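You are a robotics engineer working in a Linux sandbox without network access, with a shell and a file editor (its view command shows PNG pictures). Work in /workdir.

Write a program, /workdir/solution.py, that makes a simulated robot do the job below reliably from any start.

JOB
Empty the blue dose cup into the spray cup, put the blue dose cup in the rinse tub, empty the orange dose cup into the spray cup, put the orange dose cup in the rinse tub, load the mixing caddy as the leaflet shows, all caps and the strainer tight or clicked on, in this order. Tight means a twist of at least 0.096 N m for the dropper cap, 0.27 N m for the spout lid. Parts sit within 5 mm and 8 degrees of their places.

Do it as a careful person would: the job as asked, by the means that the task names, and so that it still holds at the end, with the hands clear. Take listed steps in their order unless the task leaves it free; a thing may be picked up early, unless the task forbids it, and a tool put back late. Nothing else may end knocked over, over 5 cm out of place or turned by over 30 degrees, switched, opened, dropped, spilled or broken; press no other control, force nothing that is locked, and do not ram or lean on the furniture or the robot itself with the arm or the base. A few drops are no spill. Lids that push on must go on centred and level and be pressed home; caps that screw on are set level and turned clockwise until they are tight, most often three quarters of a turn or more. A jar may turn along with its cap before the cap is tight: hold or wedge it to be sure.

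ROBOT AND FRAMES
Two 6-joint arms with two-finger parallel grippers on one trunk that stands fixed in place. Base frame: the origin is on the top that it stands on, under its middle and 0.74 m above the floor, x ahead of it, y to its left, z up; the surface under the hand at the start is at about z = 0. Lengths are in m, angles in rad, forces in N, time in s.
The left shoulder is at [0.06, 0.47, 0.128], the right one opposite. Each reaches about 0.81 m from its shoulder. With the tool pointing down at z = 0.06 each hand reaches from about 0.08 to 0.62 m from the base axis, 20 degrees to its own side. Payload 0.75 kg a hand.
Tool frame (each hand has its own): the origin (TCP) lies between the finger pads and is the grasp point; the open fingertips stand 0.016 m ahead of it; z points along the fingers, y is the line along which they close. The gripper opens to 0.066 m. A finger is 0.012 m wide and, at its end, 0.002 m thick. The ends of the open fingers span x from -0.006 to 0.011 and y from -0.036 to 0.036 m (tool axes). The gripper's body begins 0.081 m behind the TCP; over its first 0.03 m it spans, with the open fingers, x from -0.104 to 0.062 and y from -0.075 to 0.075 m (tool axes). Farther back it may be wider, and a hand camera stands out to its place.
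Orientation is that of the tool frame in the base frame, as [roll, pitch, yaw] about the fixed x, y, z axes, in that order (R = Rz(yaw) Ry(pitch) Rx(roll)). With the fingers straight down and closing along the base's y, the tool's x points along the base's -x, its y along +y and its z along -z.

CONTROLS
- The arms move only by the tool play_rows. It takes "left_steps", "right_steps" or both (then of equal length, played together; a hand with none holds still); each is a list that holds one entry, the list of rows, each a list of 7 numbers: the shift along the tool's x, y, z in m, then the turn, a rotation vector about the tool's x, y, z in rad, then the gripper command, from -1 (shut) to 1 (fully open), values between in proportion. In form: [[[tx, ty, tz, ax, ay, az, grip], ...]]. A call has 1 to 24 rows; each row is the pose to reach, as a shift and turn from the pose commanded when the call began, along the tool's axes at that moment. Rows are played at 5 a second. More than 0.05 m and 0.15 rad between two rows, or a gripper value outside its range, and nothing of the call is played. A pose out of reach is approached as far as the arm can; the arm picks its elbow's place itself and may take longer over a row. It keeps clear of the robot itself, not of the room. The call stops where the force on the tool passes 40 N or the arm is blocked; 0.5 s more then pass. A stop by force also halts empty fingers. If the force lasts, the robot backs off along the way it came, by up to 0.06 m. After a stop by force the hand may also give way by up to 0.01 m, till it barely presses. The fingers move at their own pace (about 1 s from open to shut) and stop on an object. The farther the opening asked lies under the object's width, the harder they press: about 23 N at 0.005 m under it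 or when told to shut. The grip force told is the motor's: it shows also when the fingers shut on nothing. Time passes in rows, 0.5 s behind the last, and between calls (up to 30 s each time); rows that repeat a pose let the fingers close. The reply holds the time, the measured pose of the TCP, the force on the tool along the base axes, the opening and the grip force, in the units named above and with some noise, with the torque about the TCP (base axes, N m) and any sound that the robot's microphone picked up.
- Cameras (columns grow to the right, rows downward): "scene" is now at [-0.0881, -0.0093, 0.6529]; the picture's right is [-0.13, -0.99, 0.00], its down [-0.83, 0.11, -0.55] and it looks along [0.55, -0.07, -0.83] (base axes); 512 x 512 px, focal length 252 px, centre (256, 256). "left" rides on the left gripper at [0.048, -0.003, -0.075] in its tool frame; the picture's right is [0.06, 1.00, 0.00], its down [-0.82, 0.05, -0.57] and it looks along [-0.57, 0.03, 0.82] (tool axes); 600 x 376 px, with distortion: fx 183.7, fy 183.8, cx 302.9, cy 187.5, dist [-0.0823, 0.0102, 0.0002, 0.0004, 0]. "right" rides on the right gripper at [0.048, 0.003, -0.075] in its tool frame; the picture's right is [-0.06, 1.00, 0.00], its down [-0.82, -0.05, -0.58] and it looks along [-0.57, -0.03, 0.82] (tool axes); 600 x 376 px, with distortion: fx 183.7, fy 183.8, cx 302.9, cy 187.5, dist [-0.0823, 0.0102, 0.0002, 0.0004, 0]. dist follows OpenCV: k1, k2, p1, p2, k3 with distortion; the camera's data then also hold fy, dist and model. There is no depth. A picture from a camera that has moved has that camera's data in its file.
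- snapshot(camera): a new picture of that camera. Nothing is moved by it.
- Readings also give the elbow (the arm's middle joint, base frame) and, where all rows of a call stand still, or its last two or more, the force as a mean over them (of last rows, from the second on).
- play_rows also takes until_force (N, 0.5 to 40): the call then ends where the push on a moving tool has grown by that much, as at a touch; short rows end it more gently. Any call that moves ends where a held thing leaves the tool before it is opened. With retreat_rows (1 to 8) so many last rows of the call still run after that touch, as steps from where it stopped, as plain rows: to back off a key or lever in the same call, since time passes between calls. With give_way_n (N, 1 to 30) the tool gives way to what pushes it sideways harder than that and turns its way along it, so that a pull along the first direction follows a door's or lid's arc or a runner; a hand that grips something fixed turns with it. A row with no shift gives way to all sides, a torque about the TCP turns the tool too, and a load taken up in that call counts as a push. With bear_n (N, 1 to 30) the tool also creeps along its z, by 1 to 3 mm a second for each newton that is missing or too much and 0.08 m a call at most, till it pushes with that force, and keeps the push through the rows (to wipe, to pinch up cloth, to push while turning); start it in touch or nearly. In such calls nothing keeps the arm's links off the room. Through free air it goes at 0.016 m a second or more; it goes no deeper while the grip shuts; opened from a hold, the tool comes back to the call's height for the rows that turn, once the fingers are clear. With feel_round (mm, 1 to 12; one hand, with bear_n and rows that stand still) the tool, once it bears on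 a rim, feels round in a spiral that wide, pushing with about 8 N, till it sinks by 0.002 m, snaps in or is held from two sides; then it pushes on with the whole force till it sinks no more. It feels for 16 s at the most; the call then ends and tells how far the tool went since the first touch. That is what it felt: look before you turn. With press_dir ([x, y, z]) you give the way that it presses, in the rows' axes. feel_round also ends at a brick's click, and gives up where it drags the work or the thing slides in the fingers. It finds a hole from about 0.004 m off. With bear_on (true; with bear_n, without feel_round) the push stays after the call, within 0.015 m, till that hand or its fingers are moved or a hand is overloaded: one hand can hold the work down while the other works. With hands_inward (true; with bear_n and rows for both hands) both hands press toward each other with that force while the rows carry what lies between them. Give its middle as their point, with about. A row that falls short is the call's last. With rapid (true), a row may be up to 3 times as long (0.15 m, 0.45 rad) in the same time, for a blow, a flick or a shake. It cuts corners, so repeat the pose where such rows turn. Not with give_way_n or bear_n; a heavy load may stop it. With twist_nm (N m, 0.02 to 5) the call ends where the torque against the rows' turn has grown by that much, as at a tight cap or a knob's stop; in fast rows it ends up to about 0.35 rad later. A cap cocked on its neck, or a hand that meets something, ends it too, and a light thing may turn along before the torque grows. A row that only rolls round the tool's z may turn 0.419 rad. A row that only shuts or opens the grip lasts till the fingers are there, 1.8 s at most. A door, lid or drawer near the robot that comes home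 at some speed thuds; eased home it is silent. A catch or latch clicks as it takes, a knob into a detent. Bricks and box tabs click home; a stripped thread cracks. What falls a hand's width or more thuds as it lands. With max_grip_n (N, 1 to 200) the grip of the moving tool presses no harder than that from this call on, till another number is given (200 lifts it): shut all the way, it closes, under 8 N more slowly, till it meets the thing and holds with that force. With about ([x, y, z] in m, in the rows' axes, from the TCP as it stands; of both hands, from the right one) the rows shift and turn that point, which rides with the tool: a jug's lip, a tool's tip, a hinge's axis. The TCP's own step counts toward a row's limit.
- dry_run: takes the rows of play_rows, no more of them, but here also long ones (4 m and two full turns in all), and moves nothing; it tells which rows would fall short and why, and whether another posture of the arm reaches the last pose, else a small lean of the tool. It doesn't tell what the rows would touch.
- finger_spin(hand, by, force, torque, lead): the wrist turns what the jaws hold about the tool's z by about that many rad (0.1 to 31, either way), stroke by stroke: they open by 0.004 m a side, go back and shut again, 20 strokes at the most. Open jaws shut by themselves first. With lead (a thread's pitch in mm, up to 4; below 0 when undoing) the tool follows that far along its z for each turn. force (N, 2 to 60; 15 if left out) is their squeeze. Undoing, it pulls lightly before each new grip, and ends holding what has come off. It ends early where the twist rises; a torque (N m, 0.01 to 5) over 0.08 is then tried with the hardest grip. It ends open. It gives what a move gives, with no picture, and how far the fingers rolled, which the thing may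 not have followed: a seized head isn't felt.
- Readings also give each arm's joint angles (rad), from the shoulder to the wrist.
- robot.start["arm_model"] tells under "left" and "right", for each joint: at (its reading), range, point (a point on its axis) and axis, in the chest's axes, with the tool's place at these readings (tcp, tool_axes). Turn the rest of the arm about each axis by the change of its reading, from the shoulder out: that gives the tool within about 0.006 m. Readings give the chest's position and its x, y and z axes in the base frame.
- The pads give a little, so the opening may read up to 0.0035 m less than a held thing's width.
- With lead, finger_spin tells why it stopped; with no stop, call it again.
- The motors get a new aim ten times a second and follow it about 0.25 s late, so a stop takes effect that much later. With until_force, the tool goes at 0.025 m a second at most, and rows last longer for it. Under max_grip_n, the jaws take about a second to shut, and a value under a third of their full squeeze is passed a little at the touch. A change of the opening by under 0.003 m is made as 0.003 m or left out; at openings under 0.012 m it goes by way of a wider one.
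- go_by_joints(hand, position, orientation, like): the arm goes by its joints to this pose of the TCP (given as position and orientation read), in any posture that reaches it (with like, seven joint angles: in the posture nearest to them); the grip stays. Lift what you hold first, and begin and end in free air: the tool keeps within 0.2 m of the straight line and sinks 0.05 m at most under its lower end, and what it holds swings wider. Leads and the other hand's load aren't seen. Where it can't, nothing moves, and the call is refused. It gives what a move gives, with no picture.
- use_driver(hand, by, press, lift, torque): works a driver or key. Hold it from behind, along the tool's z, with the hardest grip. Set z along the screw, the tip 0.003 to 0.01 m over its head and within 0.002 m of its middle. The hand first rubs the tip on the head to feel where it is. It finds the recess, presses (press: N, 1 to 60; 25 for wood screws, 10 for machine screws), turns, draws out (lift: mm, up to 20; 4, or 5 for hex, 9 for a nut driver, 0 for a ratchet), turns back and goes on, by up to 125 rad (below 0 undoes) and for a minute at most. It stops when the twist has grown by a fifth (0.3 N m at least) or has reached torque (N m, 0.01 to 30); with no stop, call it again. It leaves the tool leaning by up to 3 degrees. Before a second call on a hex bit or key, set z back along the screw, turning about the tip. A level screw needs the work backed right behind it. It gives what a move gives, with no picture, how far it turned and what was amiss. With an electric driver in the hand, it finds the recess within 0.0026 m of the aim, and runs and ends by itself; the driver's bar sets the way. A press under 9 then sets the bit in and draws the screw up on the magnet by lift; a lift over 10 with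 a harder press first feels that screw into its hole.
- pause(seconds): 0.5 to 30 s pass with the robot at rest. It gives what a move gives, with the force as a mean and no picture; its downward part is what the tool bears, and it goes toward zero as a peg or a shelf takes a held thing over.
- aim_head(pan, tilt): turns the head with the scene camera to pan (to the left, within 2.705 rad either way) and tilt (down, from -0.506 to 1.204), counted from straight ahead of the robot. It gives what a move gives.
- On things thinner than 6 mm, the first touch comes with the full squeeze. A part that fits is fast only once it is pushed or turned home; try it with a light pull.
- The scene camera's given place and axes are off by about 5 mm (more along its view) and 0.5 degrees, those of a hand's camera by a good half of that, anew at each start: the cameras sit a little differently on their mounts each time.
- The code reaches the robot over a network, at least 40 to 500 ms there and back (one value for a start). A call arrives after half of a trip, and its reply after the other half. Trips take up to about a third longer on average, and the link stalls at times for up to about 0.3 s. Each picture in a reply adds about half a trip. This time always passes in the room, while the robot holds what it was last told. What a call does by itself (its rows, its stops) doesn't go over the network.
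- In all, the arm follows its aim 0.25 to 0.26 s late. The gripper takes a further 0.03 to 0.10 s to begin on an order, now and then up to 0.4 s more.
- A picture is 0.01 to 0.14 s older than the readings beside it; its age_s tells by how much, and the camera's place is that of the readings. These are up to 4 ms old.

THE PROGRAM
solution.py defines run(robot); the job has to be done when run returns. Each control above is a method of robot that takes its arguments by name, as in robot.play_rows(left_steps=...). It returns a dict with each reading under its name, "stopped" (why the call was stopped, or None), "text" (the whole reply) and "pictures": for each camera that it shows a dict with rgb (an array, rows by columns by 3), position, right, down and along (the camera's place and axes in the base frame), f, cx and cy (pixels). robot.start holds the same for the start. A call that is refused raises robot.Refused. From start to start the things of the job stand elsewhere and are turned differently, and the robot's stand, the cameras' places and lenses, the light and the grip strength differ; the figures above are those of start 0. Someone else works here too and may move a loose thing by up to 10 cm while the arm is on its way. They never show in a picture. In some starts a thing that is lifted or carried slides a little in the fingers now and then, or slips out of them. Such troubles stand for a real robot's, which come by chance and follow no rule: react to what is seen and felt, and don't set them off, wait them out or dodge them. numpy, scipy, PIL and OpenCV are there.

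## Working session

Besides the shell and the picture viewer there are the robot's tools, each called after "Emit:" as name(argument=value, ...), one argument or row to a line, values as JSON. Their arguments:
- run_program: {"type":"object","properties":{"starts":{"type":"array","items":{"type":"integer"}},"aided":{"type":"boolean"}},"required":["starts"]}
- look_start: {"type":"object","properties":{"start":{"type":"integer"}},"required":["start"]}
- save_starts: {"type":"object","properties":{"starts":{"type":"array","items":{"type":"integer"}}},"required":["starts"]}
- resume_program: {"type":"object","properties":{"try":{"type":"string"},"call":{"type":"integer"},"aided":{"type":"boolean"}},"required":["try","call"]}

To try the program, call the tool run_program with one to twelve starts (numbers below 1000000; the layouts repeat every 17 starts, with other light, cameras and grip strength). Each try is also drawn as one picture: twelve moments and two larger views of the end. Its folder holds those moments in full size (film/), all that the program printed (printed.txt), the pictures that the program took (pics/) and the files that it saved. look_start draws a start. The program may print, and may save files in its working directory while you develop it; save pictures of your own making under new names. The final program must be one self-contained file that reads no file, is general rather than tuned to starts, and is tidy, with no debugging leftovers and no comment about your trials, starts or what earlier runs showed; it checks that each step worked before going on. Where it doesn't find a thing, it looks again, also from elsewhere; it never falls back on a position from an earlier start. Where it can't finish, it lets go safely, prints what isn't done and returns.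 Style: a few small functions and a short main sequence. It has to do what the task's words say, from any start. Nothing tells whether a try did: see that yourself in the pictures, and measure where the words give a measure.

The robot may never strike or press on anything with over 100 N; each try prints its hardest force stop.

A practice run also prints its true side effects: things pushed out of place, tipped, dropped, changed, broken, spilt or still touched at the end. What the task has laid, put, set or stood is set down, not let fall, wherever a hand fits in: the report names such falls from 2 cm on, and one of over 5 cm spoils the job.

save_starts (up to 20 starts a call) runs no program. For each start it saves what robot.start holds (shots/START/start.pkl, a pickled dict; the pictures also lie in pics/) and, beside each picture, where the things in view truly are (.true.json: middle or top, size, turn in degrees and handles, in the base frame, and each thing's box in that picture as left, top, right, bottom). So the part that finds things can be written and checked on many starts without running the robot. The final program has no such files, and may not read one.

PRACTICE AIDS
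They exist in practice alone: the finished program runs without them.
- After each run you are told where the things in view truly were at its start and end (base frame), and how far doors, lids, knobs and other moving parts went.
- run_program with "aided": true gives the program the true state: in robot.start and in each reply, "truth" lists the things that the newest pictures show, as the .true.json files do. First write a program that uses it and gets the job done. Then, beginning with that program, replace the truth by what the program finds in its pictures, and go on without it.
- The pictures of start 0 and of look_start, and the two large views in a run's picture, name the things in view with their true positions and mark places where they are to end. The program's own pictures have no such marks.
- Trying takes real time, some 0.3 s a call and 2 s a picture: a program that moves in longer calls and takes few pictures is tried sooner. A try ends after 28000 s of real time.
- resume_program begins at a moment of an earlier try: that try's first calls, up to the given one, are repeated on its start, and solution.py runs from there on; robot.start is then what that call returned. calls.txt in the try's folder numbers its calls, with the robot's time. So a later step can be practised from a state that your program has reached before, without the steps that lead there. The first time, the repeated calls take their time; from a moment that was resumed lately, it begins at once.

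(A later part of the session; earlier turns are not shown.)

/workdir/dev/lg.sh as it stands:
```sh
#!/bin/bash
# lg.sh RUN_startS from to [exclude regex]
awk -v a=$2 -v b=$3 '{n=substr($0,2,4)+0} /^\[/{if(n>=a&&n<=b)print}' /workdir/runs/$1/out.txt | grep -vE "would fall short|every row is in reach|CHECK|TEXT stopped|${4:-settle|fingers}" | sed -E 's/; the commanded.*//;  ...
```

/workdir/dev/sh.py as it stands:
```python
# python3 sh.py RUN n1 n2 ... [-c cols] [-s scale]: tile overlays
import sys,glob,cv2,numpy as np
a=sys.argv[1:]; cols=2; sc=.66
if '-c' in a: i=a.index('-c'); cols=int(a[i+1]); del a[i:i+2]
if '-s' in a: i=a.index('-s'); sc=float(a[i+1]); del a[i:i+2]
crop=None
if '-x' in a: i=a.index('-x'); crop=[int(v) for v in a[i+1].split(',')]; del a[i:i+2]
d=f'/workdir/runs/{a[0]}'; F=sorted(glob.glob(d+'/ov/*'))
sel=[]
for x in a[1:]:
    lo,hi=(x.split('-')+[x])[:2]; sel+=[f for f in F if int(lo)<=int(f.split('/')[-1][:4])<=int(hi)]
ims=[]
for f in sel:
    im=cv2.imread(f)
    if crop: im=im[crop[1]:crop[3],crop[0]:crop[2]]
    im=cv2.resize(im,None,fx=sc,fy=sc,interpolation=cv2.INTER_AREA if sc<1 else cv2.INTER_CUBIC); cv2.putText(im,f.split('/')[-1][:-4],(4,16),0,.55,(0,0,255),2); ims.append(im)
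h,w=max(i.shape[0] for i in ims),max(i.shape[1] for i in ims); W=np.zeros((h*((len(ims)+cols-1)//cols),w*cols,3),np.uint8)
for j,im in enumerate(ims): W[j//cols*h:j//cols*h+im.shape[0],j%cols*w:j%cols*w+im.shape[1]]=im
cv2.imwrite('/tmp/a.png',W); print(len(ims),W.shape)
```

```bash
cd /workdir; cat src/p7_handling.py
```

```text
# ---------------------------------------------------------------- choosing grips and places

PAD_MIDDLE = 2.5 * MM
FINGERTIPS, AJAR = shift(-3.5 * MM, 0, -0.016), 0.03
MIDDLE_OF_REACH = np.array([0.26, 0, 0])
AZIMUTHS = turn(Z, np.arange(0, 360, 10) * DEG)


@dataclass(eq=False)
class Grip:
    """The tool's pose on a round thing, the width between the fingers there, and how wide they open and how hard they press."""
    pose: np.ndarray
    width: float
    opening: float
    force: float
    cost: float


def grips(name, height, depth, leans, force=200, cost=0.0, slack=14):
    """Grips across a thing at a height in mm, which lies at a depth ahead of the TCP; the first lean on its axis is the best."""
    shape = SHAPES[name]
    width = 2 * np.interp(height * MM, shape.z, shape.r)
    return [Grip(shift(z=height * MM) @ turn(Y, np.pi + lean * DEG) @ shift(-PAD_MIDDLE * min(abs(lean) / 30, 1), 0, -depth * MM),
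                 width, min(width + slack * MM, OPENING), force, cost + abs(lean - leans[0]) / 40) for lean in leans]


def end_grips(name, depth, slack=12):
    """Grips on both ends of a thing that lies."""
    length = SHAPES[name].height
    return [Grip(shift(z=length / 2) @ turn(X, side * np.pi / 2) @ shift(-PAD_MIDDLE, 0, -depth * MM), length, length + slack * MM, 200, 2)
            for side in (1, -1)]


def cap_grips(name, height):
    return (grips(name, height - 8, 8, (0, 12, -12)) + grips(name, height - 6.5, 10, (30, -30, 45, -45, 60, -60), cost=1)
            + grips(name, height / 2, 10, (135, -135), cost=1) + end_grips(name, 8))


def bottle_grips(name, waist):
    return (grips(name, SHAPES[name].height / MM - 8, 8, (0, 15, -15, 30, -30))
            + grips(name, waist, 2, (50, -50, 65, -65, 40, -40), cost=1.5)
            + grips(name, 0.71 * waist, 8, (70, -70, 90, -90, 115, -115, 50, -50), cost=2, slack=10)
            + grips(name, 0.5 * waist, 8, (70, -70, 90, -90, 115, -115), cost=2, slack=10))


GRIPS = {
    **{state + name: bottle_grips(state + name, waist) for name, waist in zip(BOTTLES, (92, 72, 58)) for state in ("", "capped ")},
    **{name: cap_grips(name, 19) for name in DROPPER_CAPS},
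    **{name: grips(name, 29, 6, (40, 30, -40, -30, -55, 15, 0), force=7) for name in DOSE_CUPS},
    "spray cup": grips("spray cup", 68, 4, (0, 15, -15, 30, -30, 45, -45), force=14),
    "capped spray cup": grips("capped spray cup", 99, 10, (0, 12, -12, 25, -25, 40, -40)),
    "spout lid": grips("spout lid", 28, 11, (0, 12, -12, 25, -25)),
    "strainer": (grips("strainer", 18.5, 12, (45, -45, 55, -55, 35, -35, 0, 80, -80, 100, -100, 135, -135), slack=11)
                 + end_grips("strainer", 13, slack=9)),
    "dust cap": cap_grips("dust cap", 28),
}


@dataclass
class Seat:
    """Where a thing belongs: a pose on another thing, or on the table, and how far it goes in after the first touch."""
    base: Thing
    offset: np.ndarray
    depth: float = 0.0

    @property
    def pose(self):
        return self.base.pose @ self.offset if self.base else self.offset

    def moved(self, step):
        return Seat(self.base, self.offset @ step, self.depth)

    def miss(self, thing):
        """Where a thing's foot is, seen from the seat."""
        return (inverse(self.pose) @ thing.pose)[:3, 3]

    def holds(self, thing):
        miss = self.miss(thing)
        return (norm(miss[:2]) < (4 if self.depth else 15) * MM and -9 * MM < miss[Z] < 3.5 * MM
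                and tilt_of(inverse(self.pose) @ thing.pose) < 6 * DEG and not thing.holder)


@contextmanager
def imagined(thing, seat):
    """Has a thing on a seat for the time being."""
    kept = thing.anchor, thing.holder, thing.base
    thing.anchor, thing.holder, thing.base = seat.offset @ inverse(thing.local_pose) @ thing.anchor, None, seat.base
    yield
    thing.anchor, thing.holder, thing.base = kept


def posture_cost(q):
    """Low where the joints are far from their limits and the wrist is not wound up; high at the limits, endless beyond."""
    spare = limit_room(q)
    cost = 0.25 * q[..., 3] ** 2 + 0.06 * q[..., 5] ** 2 + 2 * np.maximum(0.45 - spare, 0) + 6 * (spare < 0)
    return np.where(spare > -0.03, cost, np.inf)


def tightness_cost(gaps):
    return np.where(gaps > 0.5 * MM, 0.4 / np.maximum(gaps / MM, 0.5) ** 0.5, np.inf)


def holding_costs(world, arm, thing, seat, hold, opening):
    """For each azimuth of a hold, how awkward it is to have a thing on a seat, to back off from it and to lift it."""
    tools = seat.pose @ AZIMUTHS @ hold
    q = arm.joints_to(np.array([tools, tools @ shift(z=-0.05), shift(z=0.02 + seat.depth) @ tools]))
    costs = posture_cost(q[0]) + np.where(limit_room(q[1:]).min(0) > -0.05, 0, np.inf)
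    lever = norm(seat.pose[:2, 2] * (hold[2, 3] - 0.44 * thing.shape.height)) * (thing.name.endswith(BOTTLES) and lies(seat.pose))
    costs += np.where((tilt_of(tools) > 100 * DEG) & (lever < 0.022), 8 * tools[:, 2, 1] ** 2 + 120 * lever, np.inf)
    fine = np.isfinite(costs)
    if fine.any():
        costs[fine] += tightness_cost((room(world, arm, q[:, fine], opening, without=[thing]) - [[0], [4 * MM], [2 * MM]]).min(0))
    return costs + world.whims() + world.whims(len(costs)) / 2


def grip_costs(world, thing, seat):
    """How awkward it is to hold a thing on a seat, for each arm, grip and azimuth."""
    return np.array([[holding_costs(world, arm, thing, seat, grip.pose, grip.opening) + grip.cost / 2
                      for grip in GRIPS[thing.name]] for arm in world.arms])


@dataclass
class Hold:
    """An arm with a grip at one azimuth of a thing, or at several in the order of a clockwise turn."""
    arm: Arm
    grip: Grip
    poses: np.ndarray
    slant: float = 0.0


def standoff(distance, slant):
    """The tool drawn back from a thing, straight or at a slant along the gap between the fingers."""
    return shift(distance * np.sin(slant), 0, -distance * np.cos(slant))


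def taking_costs(world, thing):
    """How awkward it is, for each arm and grip, to take a thing from where it is; if it is held, only that grip is to be had."""
    if thing.holder:
        return np.array([[0 if arm is thing.holder and grip is arm.grip else np.inf for grip in GRIPS[thing.name]] for arm in world.arms])
    return grip_costs(world, thing, Seat(None, thing.pose)).min(-1)


def choose_hold(world, thing, later_costs):
    """The best hold on a thing where it is, given what each arm and grip will cost later on; None if there is none."""
    costs = grip_costs(world, thing, Seat(None, thing.pose)) + later_costs[..., None]
    for arm, number, azimuth in zip(*np.unravel_index(cheapest(costs.ravel())[:40], costs.shape)):
        grip = GRIPS[thing.name][number]
        if world.arms[arm].is_allowed(thing.pose @ AZIMUTHS[azimuth] @ grip.pose, grip.opening, 6 * MM):
            return Hold(world.arms[arm], grip, AZIMUTHS[azimuth] @ grip.pose)
    return None


def free_seats(world, thing, near):
    """Resting poses on the bare table and the boards, with room around them, those near a place first."""
    spots = grid(np.arange(0.13, 0.45, 0.02), np.arange(-0.34, 0.35, 0.02), [0])
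    floors = world.floor_under(spots[:, None] + (thing.shape.radius + 0.012) * circle(12))
    spots = spots[(np.ptp(floors, axis=1) == 0) & (floors[:, 0] < 0.01)]
    gaps = clearance(spots[:, None] + UP * 0.025 + thing.shape.radius * circle(12), [
        body for body in world.bodies([thing]) if body[0].height > 0.01]).min(1)
    spots = spots[np.argsort(norm(spots[:, :2] - near) - 6 * gaps)[:np.sum(gaps > 0.015)]]
    for _ in range(6):
        if len(spots):
            yield Seat(None, world.resting(thing, spots[:1], False)[0])
            spots = spots[norm(spots - spots[0]) > 0.06]


def stopover_seats(world, thing):
    """Free seats near the middle; a thing that does not stand may also be laid down, with any heading."""
    seats = list(free_seats(world, thing, (0.27, np.clip(thing.middle[Y], -0.1, 0.1))))
    lying = [Seat(None, world.resting(thing, np.array([[*seat.pose[:2, 3], heading]]), True)[0])
             for seat in seats[:3] for heading in np.arange(0, 360, 90) * DEG]
    return seats * (thing.name != "strainer") + lying * bool(lies(thing.pose) or thing.name == "strainer")


def stopover(world, thing, final_costs):
    """A seat to which a thing can be brought and from which it can be gripped so as to go on, with each grip's cost there."""
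    seats, first_costs = stopover_seats(world, thing), taking_costs(world, thing)
    costs = [grip_costs(world, thing, seat).min(-1) for seat in seats]
    totals = [(first_costs + cost).min() + min((cost + final_costs).min(), 50) + tilt_of(seat.pose) for seat, cost in zip(seats, costs)]
    if not np.isfinite(min(totals, default=np.inf)):
        raise Trouble(f"neither hand can take the {thing.name} anywhere")
    return seats[np.argmin(totals)], costs[np.argmin(totals)]


def turned_seat(world, arm, thing, seat):
    """The seat, spun about its axis so that the arm gets the held thing there best."""
    hold = inverse(thing.local_pose)
    costs = holding_costs(world, arm, thing, seat, hold, arm.grip.opening)
    if not np.isfinite(costs.min()):
        raise Trouble(f"the {arm.name} arm cannot bring the {thing.name} to its place")
    return seat.moved(AZIMUTHS[np.argmin(costs + 0.15 * effort(arm.q, arm.joints_to(seat.pose @ AZIMUTHS @ hold)))])


# ---------------------------------------------------------------- picking and placing

def confirm(cell, arm, thing, *around):
    """Looks from where the hand is and makes sure that a thing, and others if in view, are where they were believed to be."""
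    before, shares = thing.middle, cell.look(arm, thing, *around)
    for seen in (thing, *around):
        if max(shares.get(part, part not in thing.stack()) for part in seen.stack()) < FOUND_SHARE or norm(thing.middle - before) > 0.015:
            seen.doubted = True
            raise Trouble(f"the {seen.name} is not where it was")


def approach(cell, thing, hold):
    """Brings the open fingers round a thing, looking on the way."""
    arm = hold.arm
    arm.opening = hold.grip.opening
    travel(cell.world, arm, arm.joints_to(thing.pose @ hold.poses @ standoff(0.05, hold.slant)))
    confirm(cell, arm, thing)
    arm.settle(thing.pose @ hold.poses @ standoff(0.026, hold.slant), 1.5 * MM)
    confirm(cell, arm, thing)
    arm.settle(thing.pose @ hold.poses, 0.8 * MM)


def squeeze(arm, thing, grip):
    arm.set_fingers(0, grip.force)
    if not -6 * MM < arm.width - grip.width < 3 * MM:
        raise Trouble(f"the fingers did not get the {thing.name}")


def pick(cell, thing, hold):
    """Grips a thing, which centres it between the fingers, and lifts it."""
    arm, grip = hold.arm, hold.grip
    approach(cell, thing, hold)
    error = gap(arm.tool, thing.pose @ hold.poses) * (1, 0, 1, 0, 1, 0)
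    squeeze(arm, thing, grip)
    thing.put(arm.tool @ nudge(error) @ inverse(hold.poses), np.array([1.5 * MM, 0.5 * MM, 1.5 * MM, 1.5 * DEG, 3 * DEG, 1.5 * DEG]), arm)
    arm.grip = grip
    arm.glide(shift(z=0.02) @ arm.tool)
    confirm(cell, arm, thing)


def tool_for(thing, seat, height):
    """The tool's pose at which the held thing is at a height over its seat."""
    return shift(z=height) @ seat.pose @ inverse(thing.local_pose)


def lower(thing, seat):
    """Lowers a held thing step by step; false if it meets something before it is on its seat."""
    arm = thing.holder
    arm.settle(tool_for(thing, seat, seat.depth + 2.5 * MM), 0.6 * MM if seat.depth else 1.5 * MM, thing.local_pose[:3, 3])
    for height in [*np.arange(seat.depth - 5 * MM, MM, -9 * MM), -2 * MM]:
        for further in 0, 1.5 * MM, 3 * MM:
            arm.glide(tool_for(thing, seat, height - further), 0.004, free=False)
            if (thing.pose - seat.pose)[Z, 3] < max(height, 0) + 3 * MM:
                break
        else:
            return False
    return True


def set_down(cell, thing, seat):
    """Carries a held thing over a seat, lines it up, with the other hand's camera if it has to fit, and lowers it."""
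    world, arm, helper, postures = cell.world, thing.holder, thing.holder.partner, []
    thing.goal = seat = turned_seat(world, arm, thing, seat)
    around = [seat.base] if seat.base else []
    travel(world, arm, arm.joints_to(tool_for(thing, seat, seat.depth + 0.02)))
    for attempt in range(7):
        confirm(cell, arm, thing, *around)
        if seat.depth:
            arm.settle(tool_for(thing, seat, seat.depth + 6 * MM), MM, thing.local_pose[:3, 3])
            if attempt < 2:
                with suppress(Trouble):
                    cell.aim(helper, seat.pose[:3, 3] + UP * seat.depth, 0.07 + thing.shape.reach, postures)
                    postures.append(helper.q)
            cell.look(helper if postures else arm)
        arrived = lower(thing, seat.moved(shift(*(attempt > 1) * MM * circle(5)[attempt % 5])))
        for base in around:
            base.jostle()
        if arrived:
            return
        arm.glide(tool_for(thing, seat, seat.depth + 6 * MM))
    raise Trouble(f"the {thing.name} does not go onto its place")


def back_off(arm, opening, slant=0):
    """Takes the strain out of the arm, opens the fingers and draws them away."""
    arm.follow([arm.q], free=False)
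    arm.set_fingers(opening)
    arm.glide(arm.tool @ standoff(0.04, slant), 0.01)


def let_go(cell, thing, base=None):
    arm = thing.holder
    thing.put(thing.pose, spread(1.2 * MM, 2 * MM, 2 * DEG, 2 * DEG), base=base)
    if thing.rides:
        thing.put(base.pose @ shift(z=thing.local_pose[Z, 3]), spread(0.4 * MM, 2 * MM, DEG, 0), base=base)
        base.jostle()
    back_off(arm, arm.grip.opening)
    confirm(cell, arm, thing)
    cell.rest()


def hover(cell, arm, thing, hold):
    """Brings the fingertips to just above a place on a thing, and shuts them after a look between them."""
    arm.opening = AJAR
    travel(cell.world, arm, arm.joints_to(shift(z=0.025) @ thing.pose @ hold))
    confirm(cell, arm, thing)
    arm.set_fingers(0)
    arm.settle(shift(z=3 * MM) @ thing.pose @ hold, MM)


def lift_off(cell, arm):
    arm.glide(shift(z=0.03) @ arm.tool, 0.01)
    arm.opening = OPENING
    cell.rest()


def rolling_tools(thing, side):
    """Paths on which the edge of the fingertips rolls a lying thing to one side, for some postures of the hand."""
    shape = thing.shape
    belly = along(carry(thing.pose, UP[None] * shape.z[shape.r > 0.95 * shape.radius].mean())[0], UP, side)
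    for first, lean, roll in grid([-25, -10, 5], [25, 15, 35], [0, 180]) * DEG:
        angles = np.linspace(first, 30 * DEG, 6)
        edges = belly @ shift(shape.radius * (angles - first + np.sin(angles)), 0, shape.radius * np.cos(angles))
        yield edges @ turn(Y, np.pi + lean) @ shift(6.5 * MM) @ turn(Z, roll) @ FINGERTIPS


def roll_away(cell, thing):
    """Rolls a thing that lies where no hand can take it a little toward the side with more room."""
    world, side = cell.world, unit(np.cross(thing.pose[:3, 2], UP))
    skin, walls = carry(thing.pose, thing.shape.skin), [body for body in world.bodies([thing]) if body[0].height > 0.01]
    side = max((side, -side), key=lambda way: clearance(skin + 0.015 * way, walls).mean() + way @ (MIDDLE_OF_REACH - thing.middle) / 100)
    plans = list(product(rolling_tools(thing, side) if lies(thing.pose) else [], world.arms))
    costs = [posture_cost(arm.joints_to(tools)).max() + tightness_cost(room(world, arm, arm.joints_to(tools), AJAR, without=[thing]).min())
             for tools, arm in plans]
    for tools, arm in (plans[number] for number in cheapest(costs + np.arange(len(plans)) / 10 + world.whims(len(plans)))):
        if arm.is_allowed(tools[0], AJAR, 3 * MM):
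            holds = inverse(thing.pose) @ tools
            hover(cell, arm, thing, holds[0])
            arm.go(arm.joints_to(shift(z=-1.5 * MM) @ thing.pose @ holds), 0.003, push=-3 * UP)
            thing.put(shift(*thing.shape.radius * side) @ thing.pose, world.resting_spread(thing, 5 * MM))
            lift_off(cell, arm)
            return find(cell, thing)
    raise Trouble(f"neither hand can get at the {thing.name}")


def first_hold(world, thing, later_costs):
    """The best hold for what is to come, or else one that gets a thing to a stopover; None if there is neither."""
    with suppress(Trouble):
        return choose_hold(world, thing, later_costs) or choose_hold(world, thing, stopover(world, thing, later_costs)[1])
    return None


def take_for(cell, thing, later_costs):
    """Gets a thing into a hand, with a grip that suits what is to come; sets it down and grips anew if need be."""
    world = cell.world
    for _ in range(7):
        costs = later_costs()
        if not thing.holder:
            hold = first_hold(world, thing, costs)
            if not hold:
                roll_away(cell, thing)
                continue
            pick(cell, thing, hold)
        if np.isfinite(taking_costs(world, thing) + costs).any():
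            return
        set_down(cell, thing, stopover(world, thing, costs)[0])
        let_go(cell, thing)
    raise Trouble(f"no grip on the {thing.name} suits")


def put(cell, thing, seat):
    """Brings a thing to a seat, unless it is there already."""
    if not seat.holds(thing):
        take_for(cell, thing, lambda: grip_costs(cell.world, thing, seat).min(-1))
        set_down(cell, thing, seat)
        let_go(cell, thing, seat.base)
    if not seat.holds(thing):
        raise Trouble(f"the {thing.name} does not sit right")


def make_room(cell, thing, cost):
    """Moves a thing to a free seat if what is to be done with it costs much, and much less there."""
    world, cost_here = cell.world, cost()
    if cost_here < 6:
        return
    best, taking = (cost_here - 2, None), taking_costs(world, thing)
    for seat in free_seats(world, thing, MIDDLE_OF_REACH[:2]):
        with imagined(thing, seat):
            total = cost() + (taking + grip_costs(world, thing, seat).min(-1)).min() / 4
        if total < best[0]:
            best = total, seat
    if best[1]:
        put(cell, thing, best[1])


# ---------------------------------------------------------------- pouring

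POUR_TILTS = np.arange(0, 126, 12.5) * DEG


def pouring_tools(dose, cup, hold, heading, side):
    """The tool's poses as a dose cup tips, toward a heading and over a side of its rim, into the cup's mouth."""
    mouth = carry(cup.pose, UP[None] * cup.shape.height)[0] + UP * cup.shape.radius * np.sin(tilt_of(cup.pose)) / 2
    heights = 14 * MM + 36 * MM * np.maximum(np.cos(POUR_TILTS), 0) ** 2
    lips = (shift(*mouth) @ turn(Z, heading))[..., None, :, :] @ shift(-6 * MM, 0, heights) @ turn(Y, POUR_TILTS)
    return lips @ (shift(-dose.shape.radius, 0, -dose.shape.height) @ turn(Z, side) @ hold)[..., None, :, :]


def plan_pour(world, arm, dose, cup, hold, width):
    """The cost, heading and side of the best pour with a hold; the liquid runs out between the fingers."""
    closing = np.arctan2(hold[1, 1], hold[0, 1])
    heading, side = grid(np.arange(0, 360, 15) * DEG, np.array([60, 90, 120, -60, -90, -120]) * DEG - closing).T
    q = arm.joints_to(pouring_tools(dose, cup, hold, heading, side))
    costs = posture_cost(q).max(-1) + np.where(np.abs(np.diff(q, axis=1)).max((1, 2)) < 0.6, 0, np.inf) + np.cos(side + closing) ** 2
    plans = [(np.inf, None, None)]
    for best in cheapest(costs)[:20]:
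        spare = room(world, arm, q[best], width, (dose, inverse(hold))).min()
        if spare > 2 * MM:
            plans.append((costs[best] + 6 * (spare < 4.5 * MM), heading[best], side[best]))
        if spare > 4.5 * MM:
            break
    return min(plans, key=lambda plan: plan[0])


def pouring_costs(world, dose, cup):
    return np.array([[plan_pour(world, arm, dose, cup, grip.pose, grip.width)[0] for grip in GRIPS[dose.name]] for arm in world.arms])


def pour(cell, dose, cup):
    """Tips a held dose cup over the cup, looking while it is still too upright to run, and lets it drain."""
    world, arm = cell.world, dose.holder
    cost, *way = plan_pour(world, arm, dose, cup, inverse(dose.local_pose), arm.width)
    if not np.isfinite(cost):
        raise Trouble(f"the {dose.name} cannot be tipped over the {cup.name}")

    def path():
        return arm.joints_to(pouring_tools(dose, cup, inverse(dose.local_pose), *way))

    travel(world, arm, arm.joints_to(shift(z=0.012) @ arm.tool_at(path()[0])))
    confirm(cell, arm, dose, cup)
    arm.go(path()[:4], 0.015)
    confirm(cell, arm, dose, cup)
    arm.settle(arm.tool_at(path()[3]), 2 * MM)
    arm.go(path()[4:], 0.008)
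    cell.robot.pause(seconds=5)
    world.belief.loosen(cup.slot[6:], (4 * MM) ** 2)
    confirm(cell, arm, dose)
    tilt = tilt_of(dose.pose)
    arm.go(path()[::-1], 0.02)
    if tilt < 105 * DEG:
        raise Trouble(f"the {dose.name} did not tip far enough")


def empty(cell, dose, cup, next_seat):
    """Empties a dose cup into the cup, if possible with a grip that also gets it to its next seat."""
    world = cell.world

    def costs():
        return pouring_costs(world, dose, cup) + np.minimum(grip_costs(world, dose, next_seat).min(-1), 10)

    if not dose.holder:
        make_room(cell, cup, lambda: costs().min())
    take_for(cell, dose, costs)
    pour(cell, dose, cup)
```

```bash
cd /workdir/dev; W=210 ./lg.sh 041_start33 0 230 | head -120
```

```text
[ 2] survey 
[ 5] tour vague_looks=3
[ 7] look left caddy:100(1.6,0.3) cup_boa:95(3.0,0.7) bot_boa:87(1.2,0.2) rin_tub:90(2.3,0.9)
[ 9] look left cup_boa:97(1.7,0.2) rin_tub:88(2.3,0.1)
[ 12] look left caddy:100(1.3,0.1)
[ 14] look left 
[ 16] look left caddy:94(1.8,0.2) cup_boa:91(2.7,0.2) bot_boa:91(2.3,0.3)
[ 18] look left 
[ 21] look left 
[ 24] look left 
[ 27] look right 
[ 30] look right 
[ 33] look right 
[ 36] look right 
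[ 38] look right 
[ 41] look right 
[ 44] look right 
[ 47] look right 
[ 48] find paint
[ 48] inspect paint
[ 50] look right 
[ 52] look right 
[ 52] -> 0.7952
[ 52] INSPECTED paint 0.80 agree 0.80 rate 0.60 [2.7 0.4 0.5]
[ 52] find reducer
[ 52] inspect reducer
[ 54] look right 
[ 56] look right 
[ 56] -> 0.8077
[ 56] INSPECTED reducer 0.81 agree 0.81 rate 0.49 [ 1.4 1. -0.2]
[ 56] find gloss
[ 56] inspect gloss
[ 58] look right 
[ 60] look right strai:46
[ 60] -> 0.7918
[ 60] INSPECTED gloss 0.79 agree 0.79 rate 0.45 [ 1.8 0.2 -0.1]
[ 60] find blue cap
[ 60] inspect blue cap
[ 62] look right 
[ 64] look right 
[ 64] -> 0.92
[ 64] INSPECTED blue cap 0.92 agree 0.92 rate 0.95 [ 1.7 -1. 0.5]
[ 64] find_open_end blue cap
[ 66] look right blu_cap:92
[ 66] brightness 421.0
[ 66] brightness 398.0
[ 66] find orange cap
[ 66] inspect orange cap
[ 68] look right 
[ 70] look right strai:42
[ 70] -> 0.9415
[ 70] INSPECTED orange cap 0.94 agree 0.94 rate 0.90 [ 1.1 -0. 0.7]
[ 70] find_open_end orange cap
[ 72] look right ora_cap:98
[ 72] brightness 517.5
[ 72] brightness 505.0
[ 72] find black cap
[ 72] inspect black cap
[ 75] look left spr_cup:95(1.0,0.1)
[ 77] look left blu_dos:23
[ 77] -> 0.743
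[ 77] INSPECTED black cap 0.74 agree 0.74 rate 0.62 [-0.4 -2.2 0.1]
[ 77] find_open_end black cap
[ 79] look left blu_dos:28 bla_cap:70
[ 79] brightness 311.0
[ 79] brightness 289.0
[ 79] find orange dose cup
[ 79] inspect orange dose cup
[ 81] look left ora_dos:98(1.8,0.0)
[ 83] look left 
[ 83] -> 0.9888
[ 83] INSPECTED orange dose cup 0.99 agree 0.99 rate 0.90 [ 0.4 -4.2 -0.2]
[ 83] find spray cup
[ 83] inspect spray cup
[ 85] look left strai:56(14.7,45.4)
[ 87] look left 
[ 87] -> 0.9238
[ 87] INSPECTED spray cup 0.92 agree 0.92 rate 0.84 [-1.5 -1.9 -0.7]
[ 87] find spout lid
[ 87] inspect spout lid
[ 89] look left strai:74(10.5,33.6)
[ 91] look left 
[ 91] -> 0.9404
[ 91] INSPECTED spout lid 0.94 agree 0.94 rate 0.47 [-0.9 -3.1 -0.2]
[ 91] find dust cap
[ 91] inspect dust cap
[ 93] look left strai:41(3.8,0.9)
[ 95] look left 
[ 95] -> 0.9377
[ 95] INSPECTED dust cap 0.94 agree 0.94 rate 0.95 [-1.6 -2.8 -0.1]
[ 95] find_open_end dust cap
[ 97] look left dus_cap:100
[ 97] brightness 376.0
[ 97] brightness 370.0
[ 97] find blue dose cup
[ 97] inspect blue dose cup
[ 99] look left 
[ 101] look left 
[ 101] -> 0.6807
[ 101] INSPECTED blue dose cup 0.68 agree 0.68 rate 0.91 [-5.4 -2.2 0.3]
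[ 105] look left 
[ 107] look left 
[ 109] look left 
[ 111] look left 
[ 111] reconsidered blue dose cup [ 0.637 0.173 -0. ] 0 -> [ 0.638 0.173 -0. ] 0
[ 111] inspect blue dose cup
[ 114] look left blu_dos:96(1.2,0.0)
[ 116] look left 
[ 116] -> 0.7788
[ 116] INSPECTED blue dose cup 0.78 agree 0.78 rate 0.93 [-5.2 -1.2 0.2]
[ 116] find strainer
[ 116] inspect strainer
[ 118] look left strai:60(10.5,24.5)
[ 120] look left rin_tub:40 strai:70(3.0,12.5)
[ 120] reconsidered strainer [ 0.315 0.249 -0.001] 50 -> [0.322 0.249 0.007] 82
[ 120] -> 0.9851
[ 120] INSPECTED strainer 0.99 agree 0.99 rate 0.91 [-2.2 -3.4 -1.8]
[ 120] FOUND caddy:[ 0.326 -0.106 0.016],0 cup_boa:[0.338 0.153 0.004],0 bot_boa:[ 0.334 -0.339 0.004],0 rin_tub:[0.284 0.334 0.011],0 leafl:[ 0.648 -0.101 0.133],0 reduc:[ 0.507 -0.395 0.074],0 gloss:[ 0.331 -
[ 120] GAPS reduc:[ 1.2 0.3 -0.1],0/0.1 gloss:[ 1.7 -0.6 -0.4],0/0.2 paint:[ 2.7 -0.5 0.2],0/0.1 spr_cup:[-1.7 -1.9 -0.7],12/12.1 blu_dos:[-5.2 -1.1 0.2],0/0.2 ora_dos:[ 0.3 -4.2 -0.2],0/0.1 spo_lid:[-1. -3.2 -
[ 120] STEP 0 empty the blue dose cup real 444
```

```bash
cd /workdir/dev; W=210 ./lg.sh 041_start33 120 230 | head -70; python3 sh.py 041_start33 125 126 -c 2 -s 1.4; ls /workdir/runs/041_start33/pics | sed -n 55,70p
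```

```text
[ 120] look left rin_tub:40 strai:70(3.0,12.5)
[ 120] reconsidered strainer [ 0.315 0.249 -0.001] 50 -> [0.322 0.249 0.007] 82
[ 120] -> 0.9851
[ 120] INSPECTED strainer 0.99 agree 0.99 rate 0.91 [-2.2 -3.4 -1.8]
[ 120] FOUND caddy:[ 0.326 -0.106 0.016],0 cup_boa:[0.338 0.153 0.004],0 bot_boa:[ 0.334 -0.339 0.004],0 rin_tub:[0.284 0.334 0.011],0 leafl:[ 0.648 -0.101 0.133],0 reduc:[ 0.507 -0.395 0.074],0 gloss:[ 0.331 -
[ 120] GAPS reduc:[ 1.2 0.3 -0.1],0/0.1 gloss:[ 1.7 -0.6 -0.4],0/0.2 paint:[ 2.7 -0.5 0.2],0/0.1 spr_cup:[-1.7 -1.9 -0.7],12/12.1 blu_dos:[-5.2 -1.1 0.2],0/0.2 ora_dos:[ 0.3 -4.2 -0.2],0/0.1 spo_lid:[-1. -3.2 -
[ 120] STEP 0 empty the blue dose cup real 444
[ 121] make_room spray cup function
[ 121] pick blue dose cup hold(left,grip(w33,l40),1)
[ 121] approach blue dose cup hold(left,grip(w33,l40),1)
[ 124] look left blu_dos:60
[ 126] look left blu_dos:38
[ 126] TROUBLE the blue dose cup is not where it was
[ 126] recover keep_load=1
[ 131] find rinse tub
[ 131] inspect rinse tub
[ 133] look left 
[ 135] look left rin_tub:80(3.7,0.3)
[ 135] -> 0.8247
[ 135] INSPECTED rinse tub 0.82 agree 0.82 rate 0.95 [-0.8 -2.9 0.2]
[ 135] find blue dose cup
[ 136] inspect blue dose cup
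[ 138] look left 
[ 140] look left 
[ 140] -> 0.7905
[ 140] INSPECTED blue dose cup 0.79 agree 0.79 rate 0.93 [-4.8 -1.1 0.2]
[ 141] make_room spray cup function
[ 141] pick blue dose cup hold(left,grip(w33,l40),1)
[ 141] approach blue dose cup hold(left,grip(w33,l40),1)
[ 144] look left cup_boa:4 blu_dos:65
[ 149] look left blu_dos:37
[ 149] TROUBLE the blue dose cup is not where it was
[ 149] recover keep_load=2
[ 154] find cup board
[ 154] inspect cup board
[ 156] look left 
[ 158] look left 
[ 158] -> 0.9897
[ 158] INSPECTED cup board 0.99 agree 0.99 rate 0.92 [-1.6 -3. -0.1]
[ 159] make_room spray cup function
[ 159] pick blue dose cup hold(left,grip(w33,l40),1)
[ 159] approach blue dose cup hold(left,grip(w33,l40),1)
[ 162] look left blu_dos:66
[ 164] look left blu_dos:39
[ 164] TROUBLE the blue dose cup is not where it was
[ 164] recover keep_load=0
[ 169] find rinse tub
[ 169] inspect rinse tub
[ 171] look left 
[ 173] look left 
[ 173] -> 0.8438
[ 173] INSPECTED rinse tub 0.84 agree 0.84 rate 0.88 [-0.6 -3.8 0.3]
[ 173] find spray cup
[ 174] inspect spray cup
[ 176] look left 
[ 178] look left 
[ 178] -> 0.9511
[ 178] INSPECTED spray cup 0.95 agree 0.95 rate 0.79 [-1.7 -2. -0.8]
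[ 180] make_room spray cup function
[ 180] pick blue dose cup hold(left,grip(w33,l40),1)
[ 180] approach blue dose cup hold(left,grip(w33,l40),1)
[ 183] look left blu_dos:59
[ 185] look left blu_dos:38
[ 185] TROUBLE the blue dose cup is not where it was
[ 185] recover keep_load=1
[ 190] find rinse tub
[ 190] inspect rinse tub
[ 192] look left 
[ 194] look left 
[ 194] reconsidered rinse tub [ 0.283 0.332 -0. ] 0 -> [ 0.283 0.331 -0. ] 0
1 (790, 2520, 3)
083_right.json
083_right.png
085_right.json
085_right.png
087_right.json
087_right.png
090_right.json
090_right.png
092_right.json
092_right.png
096_left.json
096_left.png
098_left.json
098_left.png
100_left.json
100_left.png
```

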